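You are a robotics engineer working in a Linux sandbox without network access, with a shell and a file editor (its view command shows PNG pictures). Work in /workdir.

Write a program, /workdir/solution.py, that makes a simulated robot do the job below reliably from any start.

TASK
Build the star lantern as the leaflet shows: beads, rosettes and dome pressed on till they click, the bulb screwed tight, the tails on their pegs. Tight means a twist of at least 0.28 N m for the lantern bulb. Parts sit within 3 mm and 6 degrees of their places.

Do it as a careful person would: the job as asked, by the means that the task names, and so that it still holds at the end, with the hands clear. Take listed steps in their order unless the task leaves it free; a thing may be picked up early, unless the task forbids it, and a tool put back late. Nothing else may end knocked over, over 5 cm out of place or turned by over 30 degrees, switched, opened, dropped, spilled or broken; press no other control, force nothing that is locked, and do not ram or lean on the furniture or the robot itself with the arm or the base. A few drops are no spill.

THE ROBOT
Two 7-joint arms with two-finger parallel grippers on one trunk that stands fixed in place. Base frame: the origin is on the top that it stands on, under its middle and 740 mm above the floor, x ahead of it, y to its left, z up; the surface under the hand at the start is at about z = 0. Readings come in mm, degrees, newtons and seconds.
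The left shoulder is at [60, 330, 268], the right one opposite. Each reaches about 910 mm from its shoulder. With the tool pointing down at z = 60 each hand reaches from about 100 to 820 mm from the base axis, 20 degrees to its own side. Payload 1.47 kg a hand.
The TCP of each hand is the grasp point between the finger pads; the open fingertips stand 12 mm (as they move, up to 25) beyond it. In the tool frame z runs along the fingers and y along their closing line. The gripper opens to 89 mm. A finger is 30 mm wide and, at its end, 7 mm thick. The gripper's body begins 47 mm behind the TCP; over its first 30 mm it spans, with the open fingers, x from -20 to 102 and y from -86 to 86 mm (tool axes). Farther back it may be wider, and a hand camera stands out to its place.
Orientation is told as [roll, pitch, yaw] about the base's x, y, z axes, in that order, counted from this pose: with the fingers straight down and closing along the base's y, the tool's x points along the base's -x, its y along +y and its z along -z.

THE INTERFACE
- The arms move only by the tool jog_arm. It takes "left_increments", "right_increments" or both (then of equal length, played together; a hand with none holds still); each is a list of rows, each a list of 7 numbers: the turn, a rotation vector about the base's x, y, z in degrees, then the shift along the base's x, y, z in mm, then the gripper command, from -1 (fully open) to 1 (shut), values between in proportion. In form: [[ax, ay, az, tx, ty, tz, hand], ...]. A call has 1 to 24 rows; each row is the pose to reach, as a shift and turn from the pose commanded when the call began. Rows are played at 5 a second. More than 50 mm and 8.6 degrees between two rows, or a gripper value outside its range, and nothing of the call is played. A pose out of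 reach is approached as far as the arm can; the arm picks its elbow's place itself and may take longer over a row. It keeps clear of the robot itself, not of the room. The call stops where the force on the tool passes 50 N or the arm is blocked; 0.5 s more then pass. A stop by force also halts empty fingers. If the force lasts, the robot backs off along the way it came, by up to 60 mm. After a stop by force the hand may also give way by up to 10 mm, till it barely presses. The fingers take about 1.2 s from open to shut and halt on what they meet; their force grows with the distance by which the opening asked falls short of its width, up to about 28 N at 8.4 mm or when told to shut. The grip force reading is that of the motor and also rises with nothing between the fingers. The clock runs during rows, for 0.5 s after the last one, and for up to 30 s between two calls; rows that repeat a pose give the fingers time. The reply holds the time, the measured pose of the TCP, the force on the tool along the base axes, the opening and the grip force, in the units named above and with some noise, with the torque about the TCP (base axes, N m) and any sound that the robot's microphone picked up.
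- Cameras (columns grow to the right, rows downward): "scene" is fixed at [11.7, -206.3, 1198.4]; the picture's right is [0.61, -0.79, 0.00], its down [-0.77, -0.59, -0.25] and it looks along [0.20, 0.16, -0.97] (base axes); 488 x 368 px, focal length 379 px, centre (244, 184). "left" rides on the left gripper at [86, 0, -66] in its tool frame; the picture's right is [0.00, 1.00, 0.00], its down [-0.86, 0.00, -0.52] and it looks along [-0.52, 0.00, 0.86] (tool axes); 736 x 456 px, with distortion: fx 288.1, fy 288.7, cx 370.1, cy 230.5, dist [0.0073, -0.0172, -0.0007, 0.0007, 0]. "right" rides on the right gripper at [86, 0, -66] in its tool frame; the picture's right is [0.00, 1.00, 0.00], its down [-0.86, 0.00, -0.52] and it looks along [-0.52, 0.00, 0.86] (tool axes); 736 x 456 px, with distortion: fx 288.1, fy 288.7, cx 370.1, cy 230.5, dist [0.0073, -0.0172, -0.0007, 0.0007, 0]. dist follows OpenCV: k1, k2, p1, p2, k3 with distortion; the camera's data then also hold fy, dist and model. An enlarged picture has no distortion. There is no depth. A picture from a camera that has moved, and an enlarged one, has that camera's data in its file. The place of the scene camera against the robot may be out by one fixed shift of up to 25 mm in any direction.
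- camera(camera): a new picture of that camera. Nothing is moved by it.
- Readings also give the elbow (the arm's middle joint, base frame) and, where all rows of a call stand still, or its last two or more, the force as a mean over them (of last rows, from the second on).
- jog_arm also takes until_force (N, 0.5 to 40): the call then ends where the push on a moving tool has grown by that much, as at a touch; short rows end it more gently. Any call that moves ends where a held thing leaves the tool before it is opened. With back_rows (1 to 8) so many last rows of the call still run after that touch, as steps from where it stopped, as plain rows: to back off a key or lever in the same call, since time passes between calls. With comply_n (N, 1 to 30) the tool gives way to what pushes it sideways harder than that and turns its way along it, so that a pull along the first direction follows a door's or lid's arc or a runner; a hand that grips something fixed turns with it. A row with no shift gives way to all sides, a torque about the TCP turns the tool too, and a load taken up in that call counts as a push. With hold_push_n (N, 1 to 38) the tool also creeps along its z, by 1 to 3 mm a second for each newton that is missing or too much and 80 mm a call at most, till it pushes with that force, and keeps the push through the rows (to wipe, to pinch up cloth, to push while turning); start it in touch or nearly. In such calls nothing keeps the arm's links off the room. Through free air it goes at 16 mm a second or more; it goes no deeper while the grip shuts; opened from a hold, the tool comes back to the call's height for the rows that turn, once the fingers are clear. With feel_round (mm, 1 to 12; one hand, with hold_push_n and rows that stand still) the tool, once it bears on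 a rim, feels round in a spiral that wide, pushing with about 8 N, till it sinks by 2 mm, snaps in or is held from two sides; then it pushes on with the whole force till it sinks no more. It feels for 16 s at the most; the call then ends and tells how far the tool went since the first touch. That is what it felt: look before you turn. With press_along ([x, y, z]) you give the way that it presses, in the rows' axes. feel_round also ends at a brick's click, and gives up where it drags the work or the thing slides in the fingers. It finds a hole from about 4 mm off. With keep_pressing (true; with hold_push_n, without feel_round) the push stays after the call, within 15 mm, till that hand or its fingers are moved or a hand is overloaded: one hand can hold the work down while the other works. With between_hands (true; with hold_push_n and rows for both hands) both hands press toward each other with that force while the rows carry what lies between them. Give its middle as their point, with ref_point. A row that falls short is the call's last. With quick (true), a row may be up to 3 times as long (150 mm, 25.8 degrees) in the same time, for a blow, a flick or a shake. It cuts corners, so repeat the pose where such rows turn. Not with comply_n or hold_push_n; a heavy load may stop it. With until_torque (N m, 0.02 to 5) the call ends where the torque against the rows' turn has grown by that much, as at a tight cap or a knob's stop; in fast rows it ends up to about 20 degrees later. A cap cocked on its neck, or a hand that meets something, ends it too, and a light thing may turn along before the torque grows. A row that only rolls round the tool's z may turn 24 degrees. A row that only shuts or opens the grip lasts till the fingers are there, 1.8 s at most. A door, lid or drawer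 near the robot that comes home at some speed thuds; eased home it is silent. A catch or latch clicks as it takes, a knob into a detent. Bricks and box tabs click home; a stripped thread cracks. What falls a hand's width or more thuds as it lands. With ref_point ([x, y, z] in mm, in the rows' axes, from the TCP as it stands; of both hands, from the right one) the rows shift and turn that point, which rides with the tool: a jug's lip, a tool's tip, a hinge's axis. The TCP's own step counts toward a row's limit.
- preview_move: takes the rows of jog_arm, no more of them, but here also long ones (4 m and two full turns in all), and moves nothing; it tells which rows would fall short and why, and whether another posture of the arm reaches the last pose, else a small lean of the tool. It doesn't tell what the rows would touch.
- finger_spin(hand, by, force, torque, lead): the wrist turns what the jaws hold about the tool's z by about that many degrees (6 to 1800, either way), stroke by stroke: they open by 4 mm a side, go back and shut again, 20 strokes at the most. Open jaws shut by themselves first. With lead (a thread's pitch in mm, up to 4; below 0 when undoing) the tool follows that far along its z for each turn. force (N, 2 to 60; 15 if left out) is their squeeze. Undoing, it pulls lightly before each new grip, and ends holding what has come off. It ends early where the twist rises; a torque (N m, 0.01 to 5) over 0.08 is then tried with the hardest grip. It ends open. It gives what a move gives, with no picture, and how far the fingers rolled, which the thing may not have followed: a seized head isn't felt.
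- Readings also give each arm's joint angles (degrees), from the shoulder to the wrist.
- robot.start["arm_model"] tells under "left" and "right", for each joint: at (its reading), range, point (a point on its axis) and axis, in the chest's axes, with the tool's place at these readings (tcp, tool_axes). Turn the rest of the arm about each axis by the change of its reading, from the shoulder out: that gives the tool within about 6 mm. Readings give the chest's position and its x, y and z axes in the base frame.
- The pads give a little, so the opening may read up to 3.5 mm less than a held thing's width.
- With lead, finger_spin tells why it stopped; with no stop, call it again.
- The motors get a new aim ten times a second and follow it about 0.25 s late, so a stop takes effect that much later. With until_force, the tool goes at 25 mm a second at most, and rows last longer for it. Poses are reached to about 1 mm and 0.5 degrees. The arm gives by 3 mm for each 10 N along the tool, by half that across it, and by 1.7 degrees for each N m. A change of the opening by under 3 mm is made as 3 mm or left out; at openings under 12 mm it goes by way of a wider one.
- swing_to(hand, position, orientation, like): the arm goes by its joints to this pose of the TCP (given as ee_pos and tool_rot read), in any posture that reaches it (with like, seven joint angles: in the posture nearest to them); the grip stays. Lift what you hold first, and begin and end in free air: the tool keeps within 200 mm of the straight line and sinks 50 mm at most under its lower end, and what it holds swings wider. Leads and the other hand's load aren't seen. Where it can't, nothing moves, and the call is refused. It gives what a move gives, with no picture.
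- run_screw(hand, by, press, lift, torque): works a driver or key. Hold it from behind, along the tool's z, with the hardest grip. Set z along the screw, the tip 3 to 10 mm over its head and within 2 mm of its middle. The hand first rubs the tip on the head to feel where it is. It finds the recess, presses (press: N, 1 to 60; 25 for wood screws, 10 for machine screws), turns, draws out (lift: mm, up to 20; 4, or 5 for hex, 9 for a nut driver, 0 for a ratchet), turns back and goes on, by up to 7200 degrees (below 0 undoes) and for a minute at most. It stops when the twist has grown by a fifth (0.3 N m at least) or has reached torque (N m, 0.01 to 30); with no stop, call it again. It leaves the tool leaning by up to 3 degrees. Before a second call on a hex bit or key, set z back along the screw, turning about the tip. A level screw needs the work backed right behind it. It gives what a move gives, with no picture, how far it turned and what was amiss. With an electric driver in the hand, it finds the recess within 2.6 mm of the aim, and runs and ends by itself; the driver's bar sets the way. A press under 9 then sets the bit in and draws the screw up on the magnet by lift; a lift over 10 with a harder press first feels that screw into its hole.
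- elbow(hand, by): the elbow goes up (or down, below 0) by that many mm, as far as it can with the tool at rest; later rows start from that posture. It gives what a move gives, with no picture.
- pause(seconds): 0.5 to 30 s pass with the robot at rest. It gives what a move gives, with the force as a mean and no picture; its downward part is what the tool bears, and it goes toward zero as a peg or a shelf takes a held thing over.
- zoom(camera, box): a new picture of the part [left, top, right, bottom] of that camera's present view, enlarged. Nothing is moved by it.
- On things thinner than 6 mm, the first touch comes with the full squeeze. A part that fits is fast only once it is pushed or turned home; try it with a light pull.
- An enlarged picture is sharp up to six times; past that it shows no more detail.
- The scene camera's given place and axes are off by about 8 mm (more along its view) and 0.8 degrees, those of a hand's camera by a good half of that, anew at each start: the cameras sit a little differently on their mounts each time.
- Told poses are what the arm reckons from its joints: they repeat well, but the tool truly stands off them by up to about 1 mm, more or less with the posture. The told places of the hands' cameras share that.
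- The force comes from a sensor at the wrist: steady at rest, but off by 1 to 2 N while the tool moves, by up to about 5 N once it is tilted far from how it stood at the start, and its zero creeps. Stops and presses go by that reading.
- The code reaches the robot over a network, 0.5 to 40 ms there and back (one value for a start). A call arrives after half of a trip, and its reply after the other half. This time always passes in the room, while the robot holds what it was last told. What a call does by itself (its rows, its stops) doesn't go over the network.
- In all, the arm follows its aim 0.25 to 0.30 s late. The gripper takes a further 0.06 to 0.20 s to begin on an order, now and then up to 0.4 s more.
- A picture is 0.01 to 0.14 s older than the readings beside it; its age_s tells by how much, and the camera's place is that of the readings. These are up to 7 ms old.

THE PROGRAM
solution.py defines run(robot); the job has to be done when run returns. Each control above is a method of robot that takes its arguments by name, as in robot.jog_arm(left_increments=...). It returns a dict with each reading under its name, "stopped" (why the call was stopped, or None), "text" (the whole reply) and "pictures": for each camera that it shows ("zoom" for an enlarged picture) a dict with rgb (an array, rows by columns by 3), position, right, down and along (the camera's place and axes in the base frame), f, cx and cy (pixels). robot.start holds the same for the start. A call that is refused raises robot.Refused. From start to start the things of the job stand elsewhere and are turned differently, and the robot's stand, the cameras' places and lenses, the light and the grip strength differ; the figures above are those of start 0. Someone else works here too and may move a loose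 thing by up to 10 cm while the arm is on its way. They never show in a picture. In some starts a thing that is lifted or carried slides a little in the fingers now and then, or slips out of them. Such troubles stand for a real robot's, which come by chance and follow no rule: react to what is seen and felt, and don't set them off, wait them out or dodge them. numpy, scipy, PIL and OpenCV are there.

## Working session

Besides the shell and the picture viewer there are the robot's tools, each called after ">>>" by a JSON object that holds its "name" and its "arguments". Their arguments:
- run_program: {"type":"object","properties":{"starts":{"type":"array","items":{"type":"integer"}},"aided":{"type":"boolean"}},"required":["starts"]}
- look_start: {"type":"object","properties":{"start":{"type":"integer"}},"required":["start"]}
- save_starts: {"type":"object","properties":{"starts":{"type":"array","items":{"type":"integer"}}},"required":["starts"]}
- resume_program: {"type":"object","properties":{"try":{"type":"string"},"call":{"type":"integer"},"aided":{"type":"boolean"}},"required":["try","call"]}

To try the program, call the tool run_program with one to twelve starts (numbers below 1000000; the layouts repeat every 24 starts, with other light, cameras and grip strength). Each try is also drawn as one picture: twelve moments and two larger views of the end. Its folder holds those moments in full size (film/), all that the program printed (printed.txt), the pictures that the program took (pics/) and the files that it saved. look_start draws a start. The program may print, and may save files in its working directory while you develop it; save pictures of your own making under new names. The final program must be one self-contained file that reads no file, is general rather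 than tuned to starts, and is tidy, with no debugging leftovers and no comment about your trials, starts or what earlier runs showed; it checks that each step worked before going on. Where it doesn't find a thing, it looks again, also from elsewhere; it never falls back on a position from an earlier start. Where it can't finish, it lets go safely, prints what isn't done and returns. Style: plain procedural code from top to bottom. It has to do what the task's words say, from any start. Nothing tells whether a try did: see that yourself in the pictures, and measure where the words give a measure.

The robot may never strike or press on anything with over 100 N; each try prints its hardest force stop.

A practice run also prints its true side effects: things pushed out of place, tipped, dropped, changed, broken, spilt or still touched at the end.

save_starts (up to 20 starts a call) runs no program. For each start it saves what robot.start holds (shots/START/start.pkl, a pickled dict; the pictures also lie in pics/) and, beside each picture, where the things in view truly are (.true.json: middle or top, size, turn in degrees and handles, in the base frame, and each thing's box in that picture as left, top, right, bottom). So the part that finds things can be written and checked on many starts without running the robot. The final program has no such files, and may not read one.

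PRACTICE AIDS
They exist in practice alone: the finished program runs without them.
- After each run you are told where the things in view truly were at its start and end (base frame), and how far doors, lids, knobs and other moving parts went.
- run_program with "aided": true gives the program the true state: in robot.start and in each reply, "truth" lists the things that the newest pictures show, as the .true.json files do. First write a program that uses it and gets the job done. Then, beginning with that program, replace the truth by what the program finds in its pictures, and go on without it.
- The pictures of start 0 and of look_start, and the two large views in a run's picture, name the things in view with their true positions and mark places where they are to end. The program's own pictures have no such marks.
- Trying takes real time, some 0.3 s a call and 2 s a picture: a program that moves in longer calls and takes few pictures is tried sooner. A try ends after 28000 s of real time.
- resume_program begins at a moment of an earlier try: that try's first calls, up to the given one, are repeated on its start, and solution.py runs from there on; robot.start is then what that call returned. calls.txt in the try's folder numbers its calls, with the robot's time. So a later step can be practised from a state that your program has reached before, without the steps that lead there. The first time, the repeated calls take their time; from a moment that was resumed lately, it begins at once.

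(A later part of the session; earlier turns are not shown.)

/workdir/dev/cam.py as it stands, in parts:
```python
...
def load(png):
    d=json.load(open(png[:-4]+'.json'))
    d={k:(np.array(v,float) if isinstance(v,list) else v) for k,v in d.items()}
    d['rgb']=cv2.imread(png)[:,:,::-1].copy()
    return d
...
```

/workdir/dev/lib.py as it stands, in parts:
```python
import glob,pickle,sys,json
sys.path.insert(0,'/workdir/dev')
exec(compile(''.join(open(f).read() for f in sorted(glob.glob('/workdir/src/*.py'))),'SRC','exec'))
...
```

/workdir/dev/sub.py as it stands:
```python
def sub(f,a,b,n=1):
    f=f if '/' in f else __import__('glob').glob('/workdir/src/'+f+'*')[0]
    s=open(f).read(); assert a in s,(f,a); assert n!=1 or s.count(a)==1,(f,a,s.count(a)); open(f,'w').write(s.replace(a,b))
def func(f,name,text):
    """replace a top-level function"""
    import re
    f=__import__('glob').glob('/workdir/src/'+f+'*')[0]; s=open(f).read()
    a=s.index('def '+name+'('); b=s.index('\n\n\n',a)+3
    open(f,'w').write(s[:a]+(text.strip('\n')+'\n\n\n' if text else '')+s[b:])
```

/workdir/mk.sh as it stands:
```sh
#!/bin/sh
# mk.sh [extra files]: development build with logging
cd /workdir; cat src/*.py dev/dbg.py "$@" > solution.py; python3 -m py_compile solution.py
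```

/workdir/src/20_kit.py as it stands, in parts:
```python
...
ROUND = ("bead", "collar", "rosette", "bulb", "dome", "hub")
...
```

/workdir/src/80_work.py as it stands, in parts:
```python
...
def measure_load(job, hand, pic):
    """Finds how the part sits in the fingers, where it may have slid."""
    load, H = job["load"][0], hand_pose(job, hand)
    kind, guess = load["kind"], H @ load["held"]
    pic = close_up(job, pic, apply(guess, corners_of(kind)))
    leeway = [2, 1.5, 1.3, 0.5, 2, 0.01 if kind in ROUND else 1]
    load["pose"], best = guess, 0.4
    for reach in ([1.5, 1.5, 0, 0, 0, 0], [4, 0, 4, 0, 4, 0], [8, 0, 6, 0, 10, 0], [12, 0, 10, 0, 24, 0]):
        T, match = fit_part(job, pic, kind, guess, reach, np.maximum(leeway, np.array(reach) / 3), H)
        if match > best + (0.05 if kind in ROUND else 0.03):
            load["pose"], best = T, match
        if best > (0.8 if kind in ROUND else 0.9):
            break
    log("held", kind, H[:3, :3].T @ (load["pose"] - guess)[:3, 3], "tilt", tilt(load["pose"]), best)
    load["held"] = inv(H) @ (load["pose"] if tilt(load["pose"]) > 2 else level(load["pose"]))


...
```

```bash
cd /workdir && cat > /tmp/e.py <<'E'
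import sys; sys.path.insert(0,'/workdir/dev')
from sub import *
sub('80','''    load["pose"], best = guess, 0.4
    for reach in ([1.5, 1.5, 0, 0, 0, 0], [4, 0, 4, 0, 4, 0], [8, 0, 6, 0, 10, 0], [12, 0, 10, 0, 24, 0]):
''','''    load["pose"], best = guess, 0.0
    for reach, least in (([1.5, 1.5, 0, 0, 0, 0], 0.38), ([4, 0, 4, 0, 4, 0], 0.52), ([8, 0, 6, 0, 10, 0], 0.56),
                         ([12, 0, 10, 0, 24, 0], 0.58)):
''')
sub('80','''        if match > best + (0.05 if kind in ROUND else 0.03):''','''        if match > max(least, best + (0.05 if kind in ROUND else 0.03)):''')
E
python3 /tmp/e.py; ./mk.sh; cp -r src src_bak6
```

```text
(no output)
```

>>> {"name": "run_program", "arguments": {"starts": [132,133,134,136,137,139,142,120]}}

```text
start 132: the program ran to its end; ended at 986 s after 498 calls; force stops 0; side effects: none; picture: runs/038_start132/film.png
truly, at the start (base frame, mm): lantern frame middle [323.0, -226.0, 21.0], turned -90.0 degrees; red star point middle [203.0, -20.0, 10.0], turned -7.0 degrees; red star point middle [227.0, 84.0, 10.0], turned 40.0 degrees; red star point middle [104.0, 147.0, 10.0], turned -120.0 degrees; red star point middle [279.0, 341.0, 10.0], turned -116.0 degrees; red star point middle [396.0, 26.0, 10.0], turned 11.0 degrees; blue collar middle [498.0, 342.0, 9.0], turned -91.0 degrees; pink lantern tail middle [379.0, 165.0, 7.0], turned 55.0 degrees; pink lantern tail middle [533.0, 156.0, 7.0], turned 46.0 degrees; yellow bead middle [343.0, -405.0, 9.0], turned 99.0 degrees; green rosette middle [321.0, -630.0, 9.0], turned -51.0 degrees; yellow bead middle [618.0, -436.0, 9.0], turned 9.0 degrees; green rosette middle [378.0, -569.0, 9.0], turned 88.0 degrees; yellow bead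 middle [194.0, -547.0, 9.0], turned 171.0 degrees; green rosette middle [181.0, -413.0, 9.0], turned 62.0 degrees; yellow bead middle [521.0, -498.0, 9.0], turned -93.0 degrees
truly, at the end (base frame, mm): lantern frame middle [348.0, -202.0, 21.0], turned -90.0 degrees; red star point middle [376.0, -277.0, 16.0], turned -72.0 degrees; red star point middle [376.0, -127.0, 16.0], turned 72.0 degrees; red star point middle [287.0, -248.0, 16.0], turned -144.0 degrees; red star point middle [287.0, -156.0, 16.0], turned 144.0 degrees; red star point middle [430.0, -202.0, 16.0], turned 0.0 degrees; blue collar middle [351.0, -203.0, 23.0], turned -152.0 degrees; pink lantern tail middle [185.0, -122.0, 11.0], turned 179.0 degrees; pink lantern tail middle [185.0, -283.0, 11.0], turned -179.0 degrees; yellow bead middle [384.0, -300.0, 23.0], turned 102.0 degrees; green rosette middle [322.0, -294.0, 15.0], turned 21.0 degrees; yellow bead middle [268.0, -263.0, 23.0], turned 138.0 degrees; green rosette middle [430.0, -259.0, 15.0], turned 141.0 degrees; yellow bead middle [383.0, -104.0, 23.0], turned -56.0 degrees; green rosette middle [255.0, -202.0, 15.0], turned 92.0 degrees; yellow bead middle [455.0, -202.0, 23.0], turned -74.0 degrees
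The lantern is built.

start 133: the program ran to its end; ended at 981 s after 469 calls; force stops 0; side effects: none; picture: runs/038_start133/film.png
truly, at the start (base frame, mm): lantern frame middle [378.0, -136.0, 21.0], turned -86.0 degrees; red star point middle [130.0, -34.0, 10.0], turned -133.0 degrees; red star point middle [154.0, 250.0, 10.0], turned 4.0 degrees; red star point middle [355.0, 353.0, 10.0], turned -112.0 degrees; red star point middle [228.0, 418.0, 10.0], turned 152.0 degrees; red star point middle [301.0, 228.0, 10.0], turned 166.0 degrees; blue collar middle [511.0, 328.0, 9.0], turned 167.0 degrees; pink lantern tail middle [474.0, 509.0, 7.0], turned 170.0 degrees; pink lantern tail middle [430.0, 443.0, 7.0], turned -180.0 degrees; yellow bead middle [482.0, -332.0, 9.0], turned -162.0 degrees; green rosette middle [463.0, -393.0, 9.0], turned -90.0 degrees; yellow bead middle [456.0, -442.0, 9.0], turned -22.0 degrees; green rosette middle [328.0, -328.0, 9.0], turned -146.0 degrees; yellow bead middle [174.0, -335.0, 9.0], turned 149.0 degrees; green rosette middle [264.0, -418.0, 9.0], turned -113.0 degrees; yellow bead middle [518.0, -377.0, 9.0], turned -153.0 degrees
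truly, at the end (base frame, mm): lantern frame middle [378.0, -139.0, 21.0], turned -88.0 degrees; red star point middle [319.0, -188.0, 16.0], turned -143.0 degrees; red star point middle [460.0, -137.0, 16.0], turned 1.0 degrees; red star point middle [404.0, -65.0, 16.0], turned 73.0 degrees; red star point middle [407.0, -214.0, 16.0], turned -70.0 degrees; red star point middle [316.0, -95.0, 16.0], turned 146.0 degrees; blue collar middle [381.0, -139.0, 23.0], turned 110.0 degrees; pink lantern tail middle [217.0, -223.0, 11.0], turned -179.0 degrees; pink lantern tail middle [213.0, -64.0, 11.0], turned -178.0 degrees; yellow bead middle [300.0, -202.0, 23.0], turned -125.0 degrees; green rosette middle [349.0, -48.0, 15.0], turned -41.0 degrees; yellow bead middle [484.0, -137.0, 23.0], turned -21.0 degrees; green rosette middle [284.0, -142.0, 15.0], turned -84.0 degrees; yellow bead middle [296.0, -81.0, 23.0], turned -109.0 degrees; green rosette middle [354.0, -232.0, 15.0], turned -69.0 degrees; yellow bead middle [411.0, -41.0, 23.0], turned -78.0 degrees
The lantern is built.

start 134: the program ran to its end; ended at 915 s after 432 calls; force stops 0; side effects: none; picture: runs/038_start134/film.png
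truly, at the start (base frame, mm): lantern frame middle [365.0, -205.0, 21.0], turned -89.0 degrees; red star point middle [264.0, 56.0, 10.0], turned 144.0 degrees; red star point middle [229.0, 163.0, 10.0], turned -5.0 degrees; red star point middle [304.0, 261.0, 10.0], turned 1.0 degrees; red star point middle [52.0, 182.0, 10.0], turned 105.0 degrees; red star point middle [488.0, 39.0, 10.0], turned 105.0 degrees; blue collar middle [490.0, 172.0, 9.0], turned 166.0 degrees; pink lantern tail middle [437.0, 283.0, 7.0], turned 175.0 degrees; pink lantern tail middle [354.0, 376.0, 7.0], turned -28.0 degrees; yellow bead middle [250.0, -618.0, 9.0], turned -150.0 degrees; green rosette middle [628.0, -508.0, 9.0], turned 99.0 degrees; yellow bead middle [573.0, -490.0, 9.0], turned -146.0 degrees; green rosette middle [296.0, -384.0, 9.0], turned -106.0 degrees; yellow bead middle [426.0, -502.0, 9.0], turned -179.0 degrees; green rosette middle [137.0, -469.0, 9.0], turned 142.0 degrees; yellow bead middle [298.0, -472.0, 9.0], turned -140.0 degrees
truly, at the end (base frame, mm): lantern frame middle [364.0, -206.0, 21.0], turned -91.0 degrees; red star point middle [305.0, -159.0, 16.0], turned 144.0 degrees; red star point middle [304.0, -251.0, 16.0], turned -144.0 degrees; red star point middle [393.0, -131.0, 16.0], turned 72.0 degrees; red star point middle [392.0, -280.0, 16.0], turned -73.0 degrees; red star point middle [447.0, -206.0, 16.0], turned -1.0 degrees; blue collar middle [368.0, -206.0, 23.0], turned 123.0 degrees; pink lantern tail middle [202.0, -124.0, 11.0], turned 179.0 degrees; pink lantern tail middle [201.0, -284.0, 11.0], turned 179.0 degrees; yellow bead middle [399.0, -304.0, 23.0], turned -162.0 degrees; green rosette middle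 [337.0, -298.0, 15.0], turned 92.0 degrees; yellow bead middle [471.0, -206.0, 23.0], turned -140.0 degrees; green rosette middle [447.0, -149.0, 15.0], turned -115.0 degrees; yellow bead middle [400.0, -108.0, 23.0], turned -74.0 degrees; green rosette middle [271.0, -205.0, 15.0], turned -84.0 degrees; yellow bead middle [284.0, -265.0, 23.0], turned -73.0 degrees
The lantern is built.

start 136: the program ran to its end; ended at 927 s after 445 calls; force stops 0; side effects: none; picture: runs/038_start136/film.png
truly, at the start (base frame, mm): lantern frame middle [381.0, -158.0, 21.0], turned 1.0 degrees; red star point middle [277.0, 53.0, 10.0], turned 166.0 degrees; red star point middle [285.0, 169.0, 10.0], turned -5.0 degrees; red star point middle [116.0, 183.0, 10.0], turned 148.0 degrees; red star point middle [200.0, 351.0, 10.0], turned 96.0 degrees; red star point middle [455.0, 48.0, 10.0], turned -22.0 degrees; blue collar middle [406.0, 178.0, 9.0], turned -85.0 degrees; pink lantern tail middle [630.0, 343.0, 7.0], turned 55.0 degrees; pink lantern tail middle [381.0, 320.0, 7.0], turned -32.0 degrees; yellow bead middle [447.0, -350.0, 9.0], turned 132.0 degrees; green rosette middle [237.0, -413.0, 9.0], turned -47.0 degrees; yellow bead middle [482.0, -446.0, 9.0], turned 154.0 degrees; green rosette middle [316.0, -391.0, 9.0], turned 9.0 degrees; yellow bead middle [520.0, -385.0, 9.0], turned 112.0 degrees; yellow bead middle [178.0, -263.0, 9.0], turned 151.0 degrees; green rosette middle [532.0, -487.0, 9.0], turned 150.0 degrees
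truly, at the end (base frame, mm): lantern frame middle [381.0, -161.0, 21.0], turned 1.0 degrees; red star point middle [380.0, -79.0, 16.0], turned 91.0 degrees; red star point middle [455.0, -132.0, 16.0], turned 19.0 degrees; red star point middle [306.0, -134.0, 16.0], turned 163.0 degrees; red star point middle [336.0, -221.0, 16.0], turned -125.0 degrees; red star point middle [428.0, -220.0, 16.0], turned -53.0 degrees; blue collar middle [381.0, -157.0, 23.0], turned -114.0 degrees; pink lantern tail middle [463.0, -322.0, 11.0], turned -90.0 degrees; pink lantern tail middle [302.0, -324.0, 11.0], turned -89.0 degrees; yellow bead middle [380.0, -54.0, 23.0], turned -164.0 degrees; green rosette middle [437.0, -78.0, 15.0], turned 22.0 degrees; yellow bead middle [479.0, -124.0, 23.0], turned -173.0 degrees; green rosette middle [323.0, -79.0, 15.0], turned 74.0 degrees; yellow bead middle [443.0, -240.0, 23.0], turned 178.0 degrees; green rosette middle [474.0, -186.0, 15.0], turned -102.0 degrees; yellow bead middle [283.0, -127.0, 23.0], turned 122.0 degrees
The lantern is built.

start 137: the program ran to its end; ended at 971 s after 472 calls; force stops 0; side effects: none; picture: runs/038_start137/film.png
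truly, at the start (base frame, mm): lantern frame middle [344.0, -206.0, 21.0], turned -92.0 degrees; red star point middle [270.0, 59.0, 10.0], turned -168.0 degrees; red star point middle [329.0, 395.0, 10.0], turned -71.0 degrees; red star point middle [441.0, 12.0, 10.0], turned 20.0 degrees; blue collar middle [341.0, 226.0, 9.0], turned -131.0 degrees; pink lantern tail middle [559.0, 311.0, 7.0], turned -111.0 degrees; pink lantern tail middle [515.0, 172.0, 7.0], turned -92.0 degrees; yellow bead middle [571.0, -434.0, 9.0], turned -64.0 degrees; green rosette middle [644.0, -417.0, 9.0], turned 128.0 degrees; yellow bead middle [303.0, -378.0, 9.0], turned 26.0 degrees; green rosette middle [258.0, -623.0, 9.0], turned -140.0 degrees; yellow bead middle [340.0, -418.0, 9.0], turned -87.0 degrees; green rosette middle [482.0, -422.0, 9.0], turned 85.0 degrees; yellow bead middle [440.0, -575.0, 9.0], turned 9.0 degrees; green rosette middle [250.0, -449.0, 9.0], turned 0.0 degrees; yellow bead middle [634.0, -486.0, 9.0], turned -138.0 degrees
truly, at the end (base frame, mm): lantern frame middle [351.0, -185.0, 21.0], turned -93.0 degrees; red star point middle [293.0, -135.0, 16.0], turned 141.0 degrees; red star point middle [374.0, -261.0, 16.0], turned -76.0 degrees; red star point middle [287.0, -228.0, 16.0], turned -148.0 degrees; red star point middle [433.0, -189.0, 16.0], turned -3.0 degrees; blue collar middle [354.0, -186.0, 23.0], turned -180.0 degrees; pink lantern tail middle [193.0, -95.0, 11.0], turned 177.0 degrees; pink lantern tail middle [183.0, -256.0, 11.0], turned 177.0 degrees; yellow bead middle [380.0, -285.0, 23.0], turned -144.0 degrees; green rosette middle [318.0, -275.0, 15.0], turned -148.0 degrees; yellow bead middle [274.0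, -120.0, 23.0], turned 1.0 degrees; green rosette middle [330.0, -91.0, 15.0], turned -22.0 degrees; yellow bead middle [457.0, -191.0, 23.0], turned -76.0 degrees; green rosette middle [429.0, -247.0, 15.0], turned 124.0 degrees; yellow bead middle [267.0, -240.0, 23.0], turned 104.0 degrees; green rosette middle [257.0, -179.0, 15.0], turned 87.0 degrees
The lantern is built.

start 139: the program ran to its end; ended at 1027 s after 493 calls; force stops 0; side effects: none; picture: runs/038_start139/film.png
truly, at the start (base frame, mm): lantern frame middle [338.0, -211.0, 21.0], turned -90.0 degrees; red star point middle [245.0, 13.0, 10.0], turned -40.0 degrees; red star point middle [189.0, 137.0, 10.0], turned -21.0 degrees; red star point middle [615.0, 239.0, 10.0], turned 88.0 degrees; red star point middle [399.0, 351.0, 10.0], turned -170.0 degrees; red star point middle [451.0, 6.0, 10.0], turned -38.0 degrees; blue collar middle [366.0, 147.0, 9.0], turned 88.0 degrees; pink lantern tail middle [222.0, 258.0, 7.0], turned -69.0 degrees; pink lantern tail middle [185.0, 382.0, 7.0], turned 5.0 degrees; yellow bead middle [397.0, -488.0, 9.0], turned -153.0 degrees; green rosette middle [333.0, -475.0, 9.0], turned 74.0 degrees; yellow bead middle [279.0, -489.0, 9.0], turned 58.0 degrees; green rosette middle [670.0, -381.0, 9.0], turned 68.0 degrees; yellow bead middle [315.0, -402.0, 9.0], turned -135.0 degrees; green rosette middle [267.0, -568.0, 9.0], turned -140.0 degrees; yellow bead middle [604.0, -511.0, 9.0], turned -74.0 degrees
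truly, at the end (base frame, mm): lantern frame middle [366.0, -214.0, 21.0], turned -90.0 degrees; red star point middle [394.0, -139.0, 16.0], turned 72.0 degrees; red star point middle [305.0, -260.0, 16.0], turned -144.0 degrees; red star point middle [392.0, -289.0, 16.0], turned -73.0 degrees; red star point middle [448.0, -214.0, 16.0], turned 0.0 degrees; blue collar middle [369.0, -215.0, 23.0], turned 75.0 degrees; pink lantern tail middle [204.0, -133.0, 11.0], turned 180.0 degrees; pink lantern tail middle [202.0, -293.0, 11.0], turned 180.0 degrees; green rosette middle [447.0, -272.0, 15.0], turned -178.0 degrees; yellow bead middle [472.0, -215.0, 23.0], turned -119.0 degrees; green rosette middle [448.0, -158.0, 15.0], turned -14.0 degrees; green rosette middle [339.0, -306.0, 15.0], turned -113.0 degrees; yellow bead middle [400.0, -312.0, 23.0], turned -100.0 degrees; green rosette middle [272.0, -213.0, 15.0], turned -133.0 degrees; orange dome middle [369.0, -214.0, 59.0], turned -127.0 degrees; green-rimmed dinner plate middle [282.0, -760.0, 11.0], turned -90.0 degrees
The lantern is built.

start 142: the program ran to its end; ended at 883 s after 432 calls; force stops 0; side effects: none; picture: runs/038_start142/film.png
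truly, at the start (base frame, mm): lantern frame middle [381.0, 443.0, 21.0], turned -175.0 degrees; red star point middle [92.0, 535.0, 10.0], turned -141.0 degrees; red star point middle [270.0, 733.0, 10.0], turned -8.0 degrees; red star point middle [316.0, 998.0, 10.0], turned -11.0 degrees; red star point middle [174.0, 862.0, 10.0], turned -157.0 degrees; red star point middle [436.0, 650.0, 10.0], turned -1.0 degrees; blue collar middle [410.0, 771.0, 9.0], turned -82.0 degrees; pink lantern tail middle [638.0, 876.0, 7.0], turned -23.0 degrees; pink lantern tail middle [563.0, 768.0, 7.0], turned 128.0 degrees; yellow bead middle [366.0, 78.0, 9.0], turned 168.0 degrees; green rosette middle [497.0, 233.0, 9.0], turned 137.0 degrees; yellow bead middle [269.0, 117.0, 9.0], turned 69.0 degrees; yellow bead middle [460.0, 175.0, 9.0], turned -100.0 degrees; green rosette middle [175.0, 269.0, 9.0], turned -179.0 degrees; yellow bead middle [551.0, 219.0, 9.0], turned 160.0 degrees; green rosette middle [264.0, 65.0, 9.0], turned 40.0 degrees
truly, at the end (base frame, mm): lantern frame middle [377.0, 443.0, 21.0], turned -176.0 degrees; red star point middle [327.0, 501.0, 16.0], turned 130.0 degrees; red star point middle [419.0, 506.0, 16.0], turned 58.0 degrees; red star point middle [382.0, 361.0, 16.0], turned -87.0 degrees; red star point middle [304.0, 411.0, 16.0], turned -159.0 degrees; red star point middle [453.0, 420.0, 16.0], turned -14.0 degrees; blue collar middle [377.0, 440.0, 23.0], turned -108.0 degrees; pink lantern tail middle [446.0, 611.0, 11.0], turned 94.0 degrees; pink lantern tail middle [287.0, 600.0, 11.0], turned 93.0 degrees; yellow bead middle [477.0, 414.0, 23.0], turned -159.0 degrees; green rosette middle [439.0, 365.0, 15.0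], turned 161.0 degrees; yellow bead middle [384.0, 337.0, 23.0], turned 73.0 degrees; green rosette middle [325.0, 358.0, 15.0], turned 36.0 degrees; yellow bead middle [281.0, 401.0, 23.0], turned -61.0 degrees; green rosette middle [283.0, 464.0, 15.0], turned -59.0 degrees; yellow bead middle [311.0, 519.0, 23.0], turned -125.0 degrees
The lantern is built.

start 120: the program ran to its end; ended at 952 s after 465 calls; force stops 0; side effects: none; picture: runs/038_start120/film.png
truly, at the start (base frame, mm): lantern frame middle [292.0, -186.0, 21.0], turned -176.0 degrees; red star point middle [293.0, 285.0, 10.0], turned 176.0 degrees; red star point middle [165.0, 95.0, 10.0], turned -32.0 degrees; red star point middle [163.0, 252.0, 10.0], turned 74.0 degrees; red star point middle [186.0, 392.0, 10.0], turned -111.0 degrees; red star point middle [346.0, 34.0, 10.0], turned 43.0 degrees; blue collar middle [422.0, 202.0, 9.0], turned -9.0 degrees; pink lantern tail middle [555.0, 305.0, 7.0], turned -52.0 degrees; pink lantern tail middle [424.0, 336.0, 7.0], turned 166.0 degrees; yellow bead middle [470.0, -463.0, 9.0], turned -60.0 degrees; green rosette middle [176.0, -474.0, 9.0], turned -47.0 degrees; yellow bead middle [315.0, -455.0, 9.0], turned 168.0 degrees; green rosette middle [300.0, -387.0, 9.0], turned 127.0 degrees; yellow bead middle [246.0, -375.0, 9.0], turned 176.0 degrees; green rosette middle [117.0, -491.0, 9.0], turned -170.0 degrees; yellow bead middle [213.0, -550.0, 9.0], turned -78.0 degrees
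truly, at the end (base frame, mm): lantern frame middle [291.0, -192.0, 21.0], turned -175.0 degrees; red star point middle [240.0, -136.0, 16.0], turned 131.0 degrees; red star point middle [367.0, -214.0, 16.0], turned -13.0 degrees; red star point middle [219.0, -226.0, 16.0], turned -157.0 degrees; red star point middle [298.0, -274.0, 16.0], turned -85.0 degrees; red star point middle [332.0, -128.0, 16.0], turned 59.0 degrees; blue collar middle [291.0, -196.0, 23.0], turned -64.0 degrees; pink lantern tail middle [197.0, -37.0, 11.0], turned 95.0 degrees; pink lantern tail middle [358.0, -23.0, 11.0], turned 95.0 degrees; yellow bead middle [345.0, -108.0, 23.0], turned -3.0 degrees; green rosette middle [197.0, -174.0, 15.0], turned 44.0 degrees; yellow bead middle [391.0, -219.0, 23.0], turned 138.0 degrees; green rosette middle [354.0, -269.0, 15.0], turned 153.0 degrees; yellow bead middle [196.0, -236.0, 23.0], turned -147.0 degrees; green rosette middle [241.0, -279.0, 15.0], turned -96.0 degrees; yellow bead middle [300.0, -298.0, 23.0], turned 77.0 degrees
The lantern is built.
```

```bash
cd /workdir && ls && python3 dev/rep.py runs/038_* | head -120
```

```text
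__pycache__
dev
final.sh
mk.sh
pics
runs
shots
sl.sh
solution.py
src
src_bak1
src_bak2
src_bak3
src_bak4
src_bak5
src_bak6
start0
038_start120 calib1.1 found20 min2.6 .|@74 poL c3 any@105(z-0 t0 .94/.85) ..|@135 poL c38* .|@166 poL c46* chk(2 m.60 c.99) .+++|@247 beR c5 t7.5 t5.8 <snap> +.++|@326 roR c11 t7.0 <snap> ++|@373 buR c1 spin400 spin485 [gap 1.09 .93] +.|@441 taL c4 chk(14 m.91 c.96) [inspect 3 [] [.66, .83, .53, .93, .0, .76, .87]] |
038_start132 calib1.2 found20 min2.1 ....|@121 poL c16* .+|@168 beR c3 t6.8 <snap> +++.+++++|@328 buR c0 spin400 spin473 [gap 1.05 .94] |@364 doR c4 chk(6 m.89 c.87) <snap> [shift tail [24.09 26.75] 6992.41 27.44] .|@403 taL c14 held@415(.2 .3 .3 t13 m.57) SHORT@416 held@418(.8 -.1 -.6 t10 m.61) SHORT@419 held@421(.4 -.0 -.4 t10 m.58) SHORT@422 held@424(.1 -.0 -.1 t10 m.60) SHORT@425 held@429(-.5 .2 -.1 t6 m.87) any@453(z0 t0 .93/.70) |@453 taR c13 held@464(.4 .5 .4 t4 m.73) held@467(.1 .2 .5 t5 m.58) held@470(.1 -.0 .2 t4 m.56) t22.9 t17.6 t18.3 t17.6 t17.5 t17.7 t17.7 SHORT@478 t16.7 SHORT@479 t16.4 SHORT@480 t16.4 SHORT@481 t15.6 SHORT@482 t15.6 SHORT@483 t16.3 SHORT@484 t15.2 SHORT@485 t17.1 SHORT@486 t16.9 t4.6 [inspect 3 [] [.64, .82, .53, .92, .0, .76, .88]] |
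038_start133 calib1.8 found20 min2.3 .|@75 poR c3 REFUSED@77 |@92 poL c3 sit(.6 m.59 c.95) .|@124 poL c27* chk(1 m.38 c.94) any@158(z-0 t2 .92/.39) |@158 poL c8 chk(1 m.64 c.96) |@173 beR c3 t7.3 <snap> +++|@238 beR c24* +.+++++|@363 buR c15* |@378 buR c1 spin400 spin461 [gap 1.08 .95] |@411 doR c3 chk(6 m.97 c.90) <snap> .|@444 taL c5 held@456(.0 -.1 .3 t0 m.42) [inspect 3 [] [.65, .83, .54, .91, .0, .77, .87]] |
038_start134 calib1.1 found20 min2.5 .|@72 poR c3 chk(1 m.61 c.96) |@88 poR c3 chk(2 m.60 c.97) |@103 poR c4 chk(1 m.62 c.98) |@118 poL c17* |@134 poR c3 chk(1 m.53 c.93) +++++|@229 coL c3 held@241(.0 -.2 -3.4 t0 m.97) +++++|@327 buR c12* |@342 buR c0 spin400 spin458 [gap 1.08 .95] |@375 doR c8 held@385(1.4 -.1 -2.1 t1 m.95) <snap> |@391 taL c3 chk(12 m.87 c.95) |@407 taL c14 [inspect 3 [] [.56, .85, .54, .93, .0, .76, .89]] |
038_start136 calib.4 found20 min3.2 ...|@101 poL c13 sit(1.2 m.53 c.93) |@117 poL c71* held@128(.0 .0 .0 t0 m.00) .++++|@210 beR c24* |@222 beR c6 t7.4 <snap> .++++|@318 roR c29* +|@349 buR c0 spin400 spin468 [gap 1.09 .96] +.|@419 taL c13 held@431(.1 -.1 -1.3 t3 m.76) t1.4 sit(.4 m.51 c.84) [inspect 3 [] [.54, .84, .53, .93, .0, .75, .85]] |
038_start137 calib.9 found20 min2.9 ...|@104 poL c28* chk(2 m.49 c.99) any@139(z-0 t1 .91/.80) .|@154 poL c36* .++++|@248 beR c8 t7.1 <snap> .+++++|@362 buR c19* |@374 buR c1 spin400 spin471 [gap 1.02 .96] |@407 doR c4 <snap> [shift tail [ 8.03 24.73] 65.87 21.47] .|@448 taL c14 [inspect 3 [] [.53, .84, .54, .91, .0, .78, .87]] |
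038_start139 calib.3 found20 min1.7 ....|@122 poR c5 chk(1 m.62 c.98) +++++|@216 coL c3 any@247(z-0 t0 .98/.82) .++++|@327 roR c49* held@340(.7 .8 .8 t3 m.99) +|@359 buR c0 spin400 spin478 [gap 1.01 .97] |@395 doR c4 <snap> [shift tail [26.  .] 650.98 1.37] |@420 taL c22* |@435 taR c3 REFUSED@437 |@452 taL c37* |@470 taR c8 [inspect 3 [] [.53, .85, .54, .94, .0, .78, .87]] |
038_start142 calib.5 found20 min1.1 ....|@111 poL c33* held@123(1.8 .1 -1.9 t0 m.80) .+++++.++++|@299 roL c30* +|@328 buL c0 spin400 spin459 [gap .98 .98] +.|@395 taL c73* SHORT@401 held@407(.1 .5 -.1 t0 m.49) |@411 taL c4 [inspect 3 [] [.7, .8, .54, .91, .0, .77, .83]] |
```

```bash
cd /workdir && cat final.sh
```

```text
#!/bin/sh
# final build: the sources without logging
cd /workdir
cat src/*.py | grep -v '^ *log(\|^ *dump(\|: dump(job\|job\["robot"\].job = job' | sed 's/Spy(robot)/robot/' > solution.py
python3 -m py_compile solution.py && grep -n 'log(\|dump(\|Spy\|slim\|\]\.n\b' solution.py | grep -v 'np.log('
```

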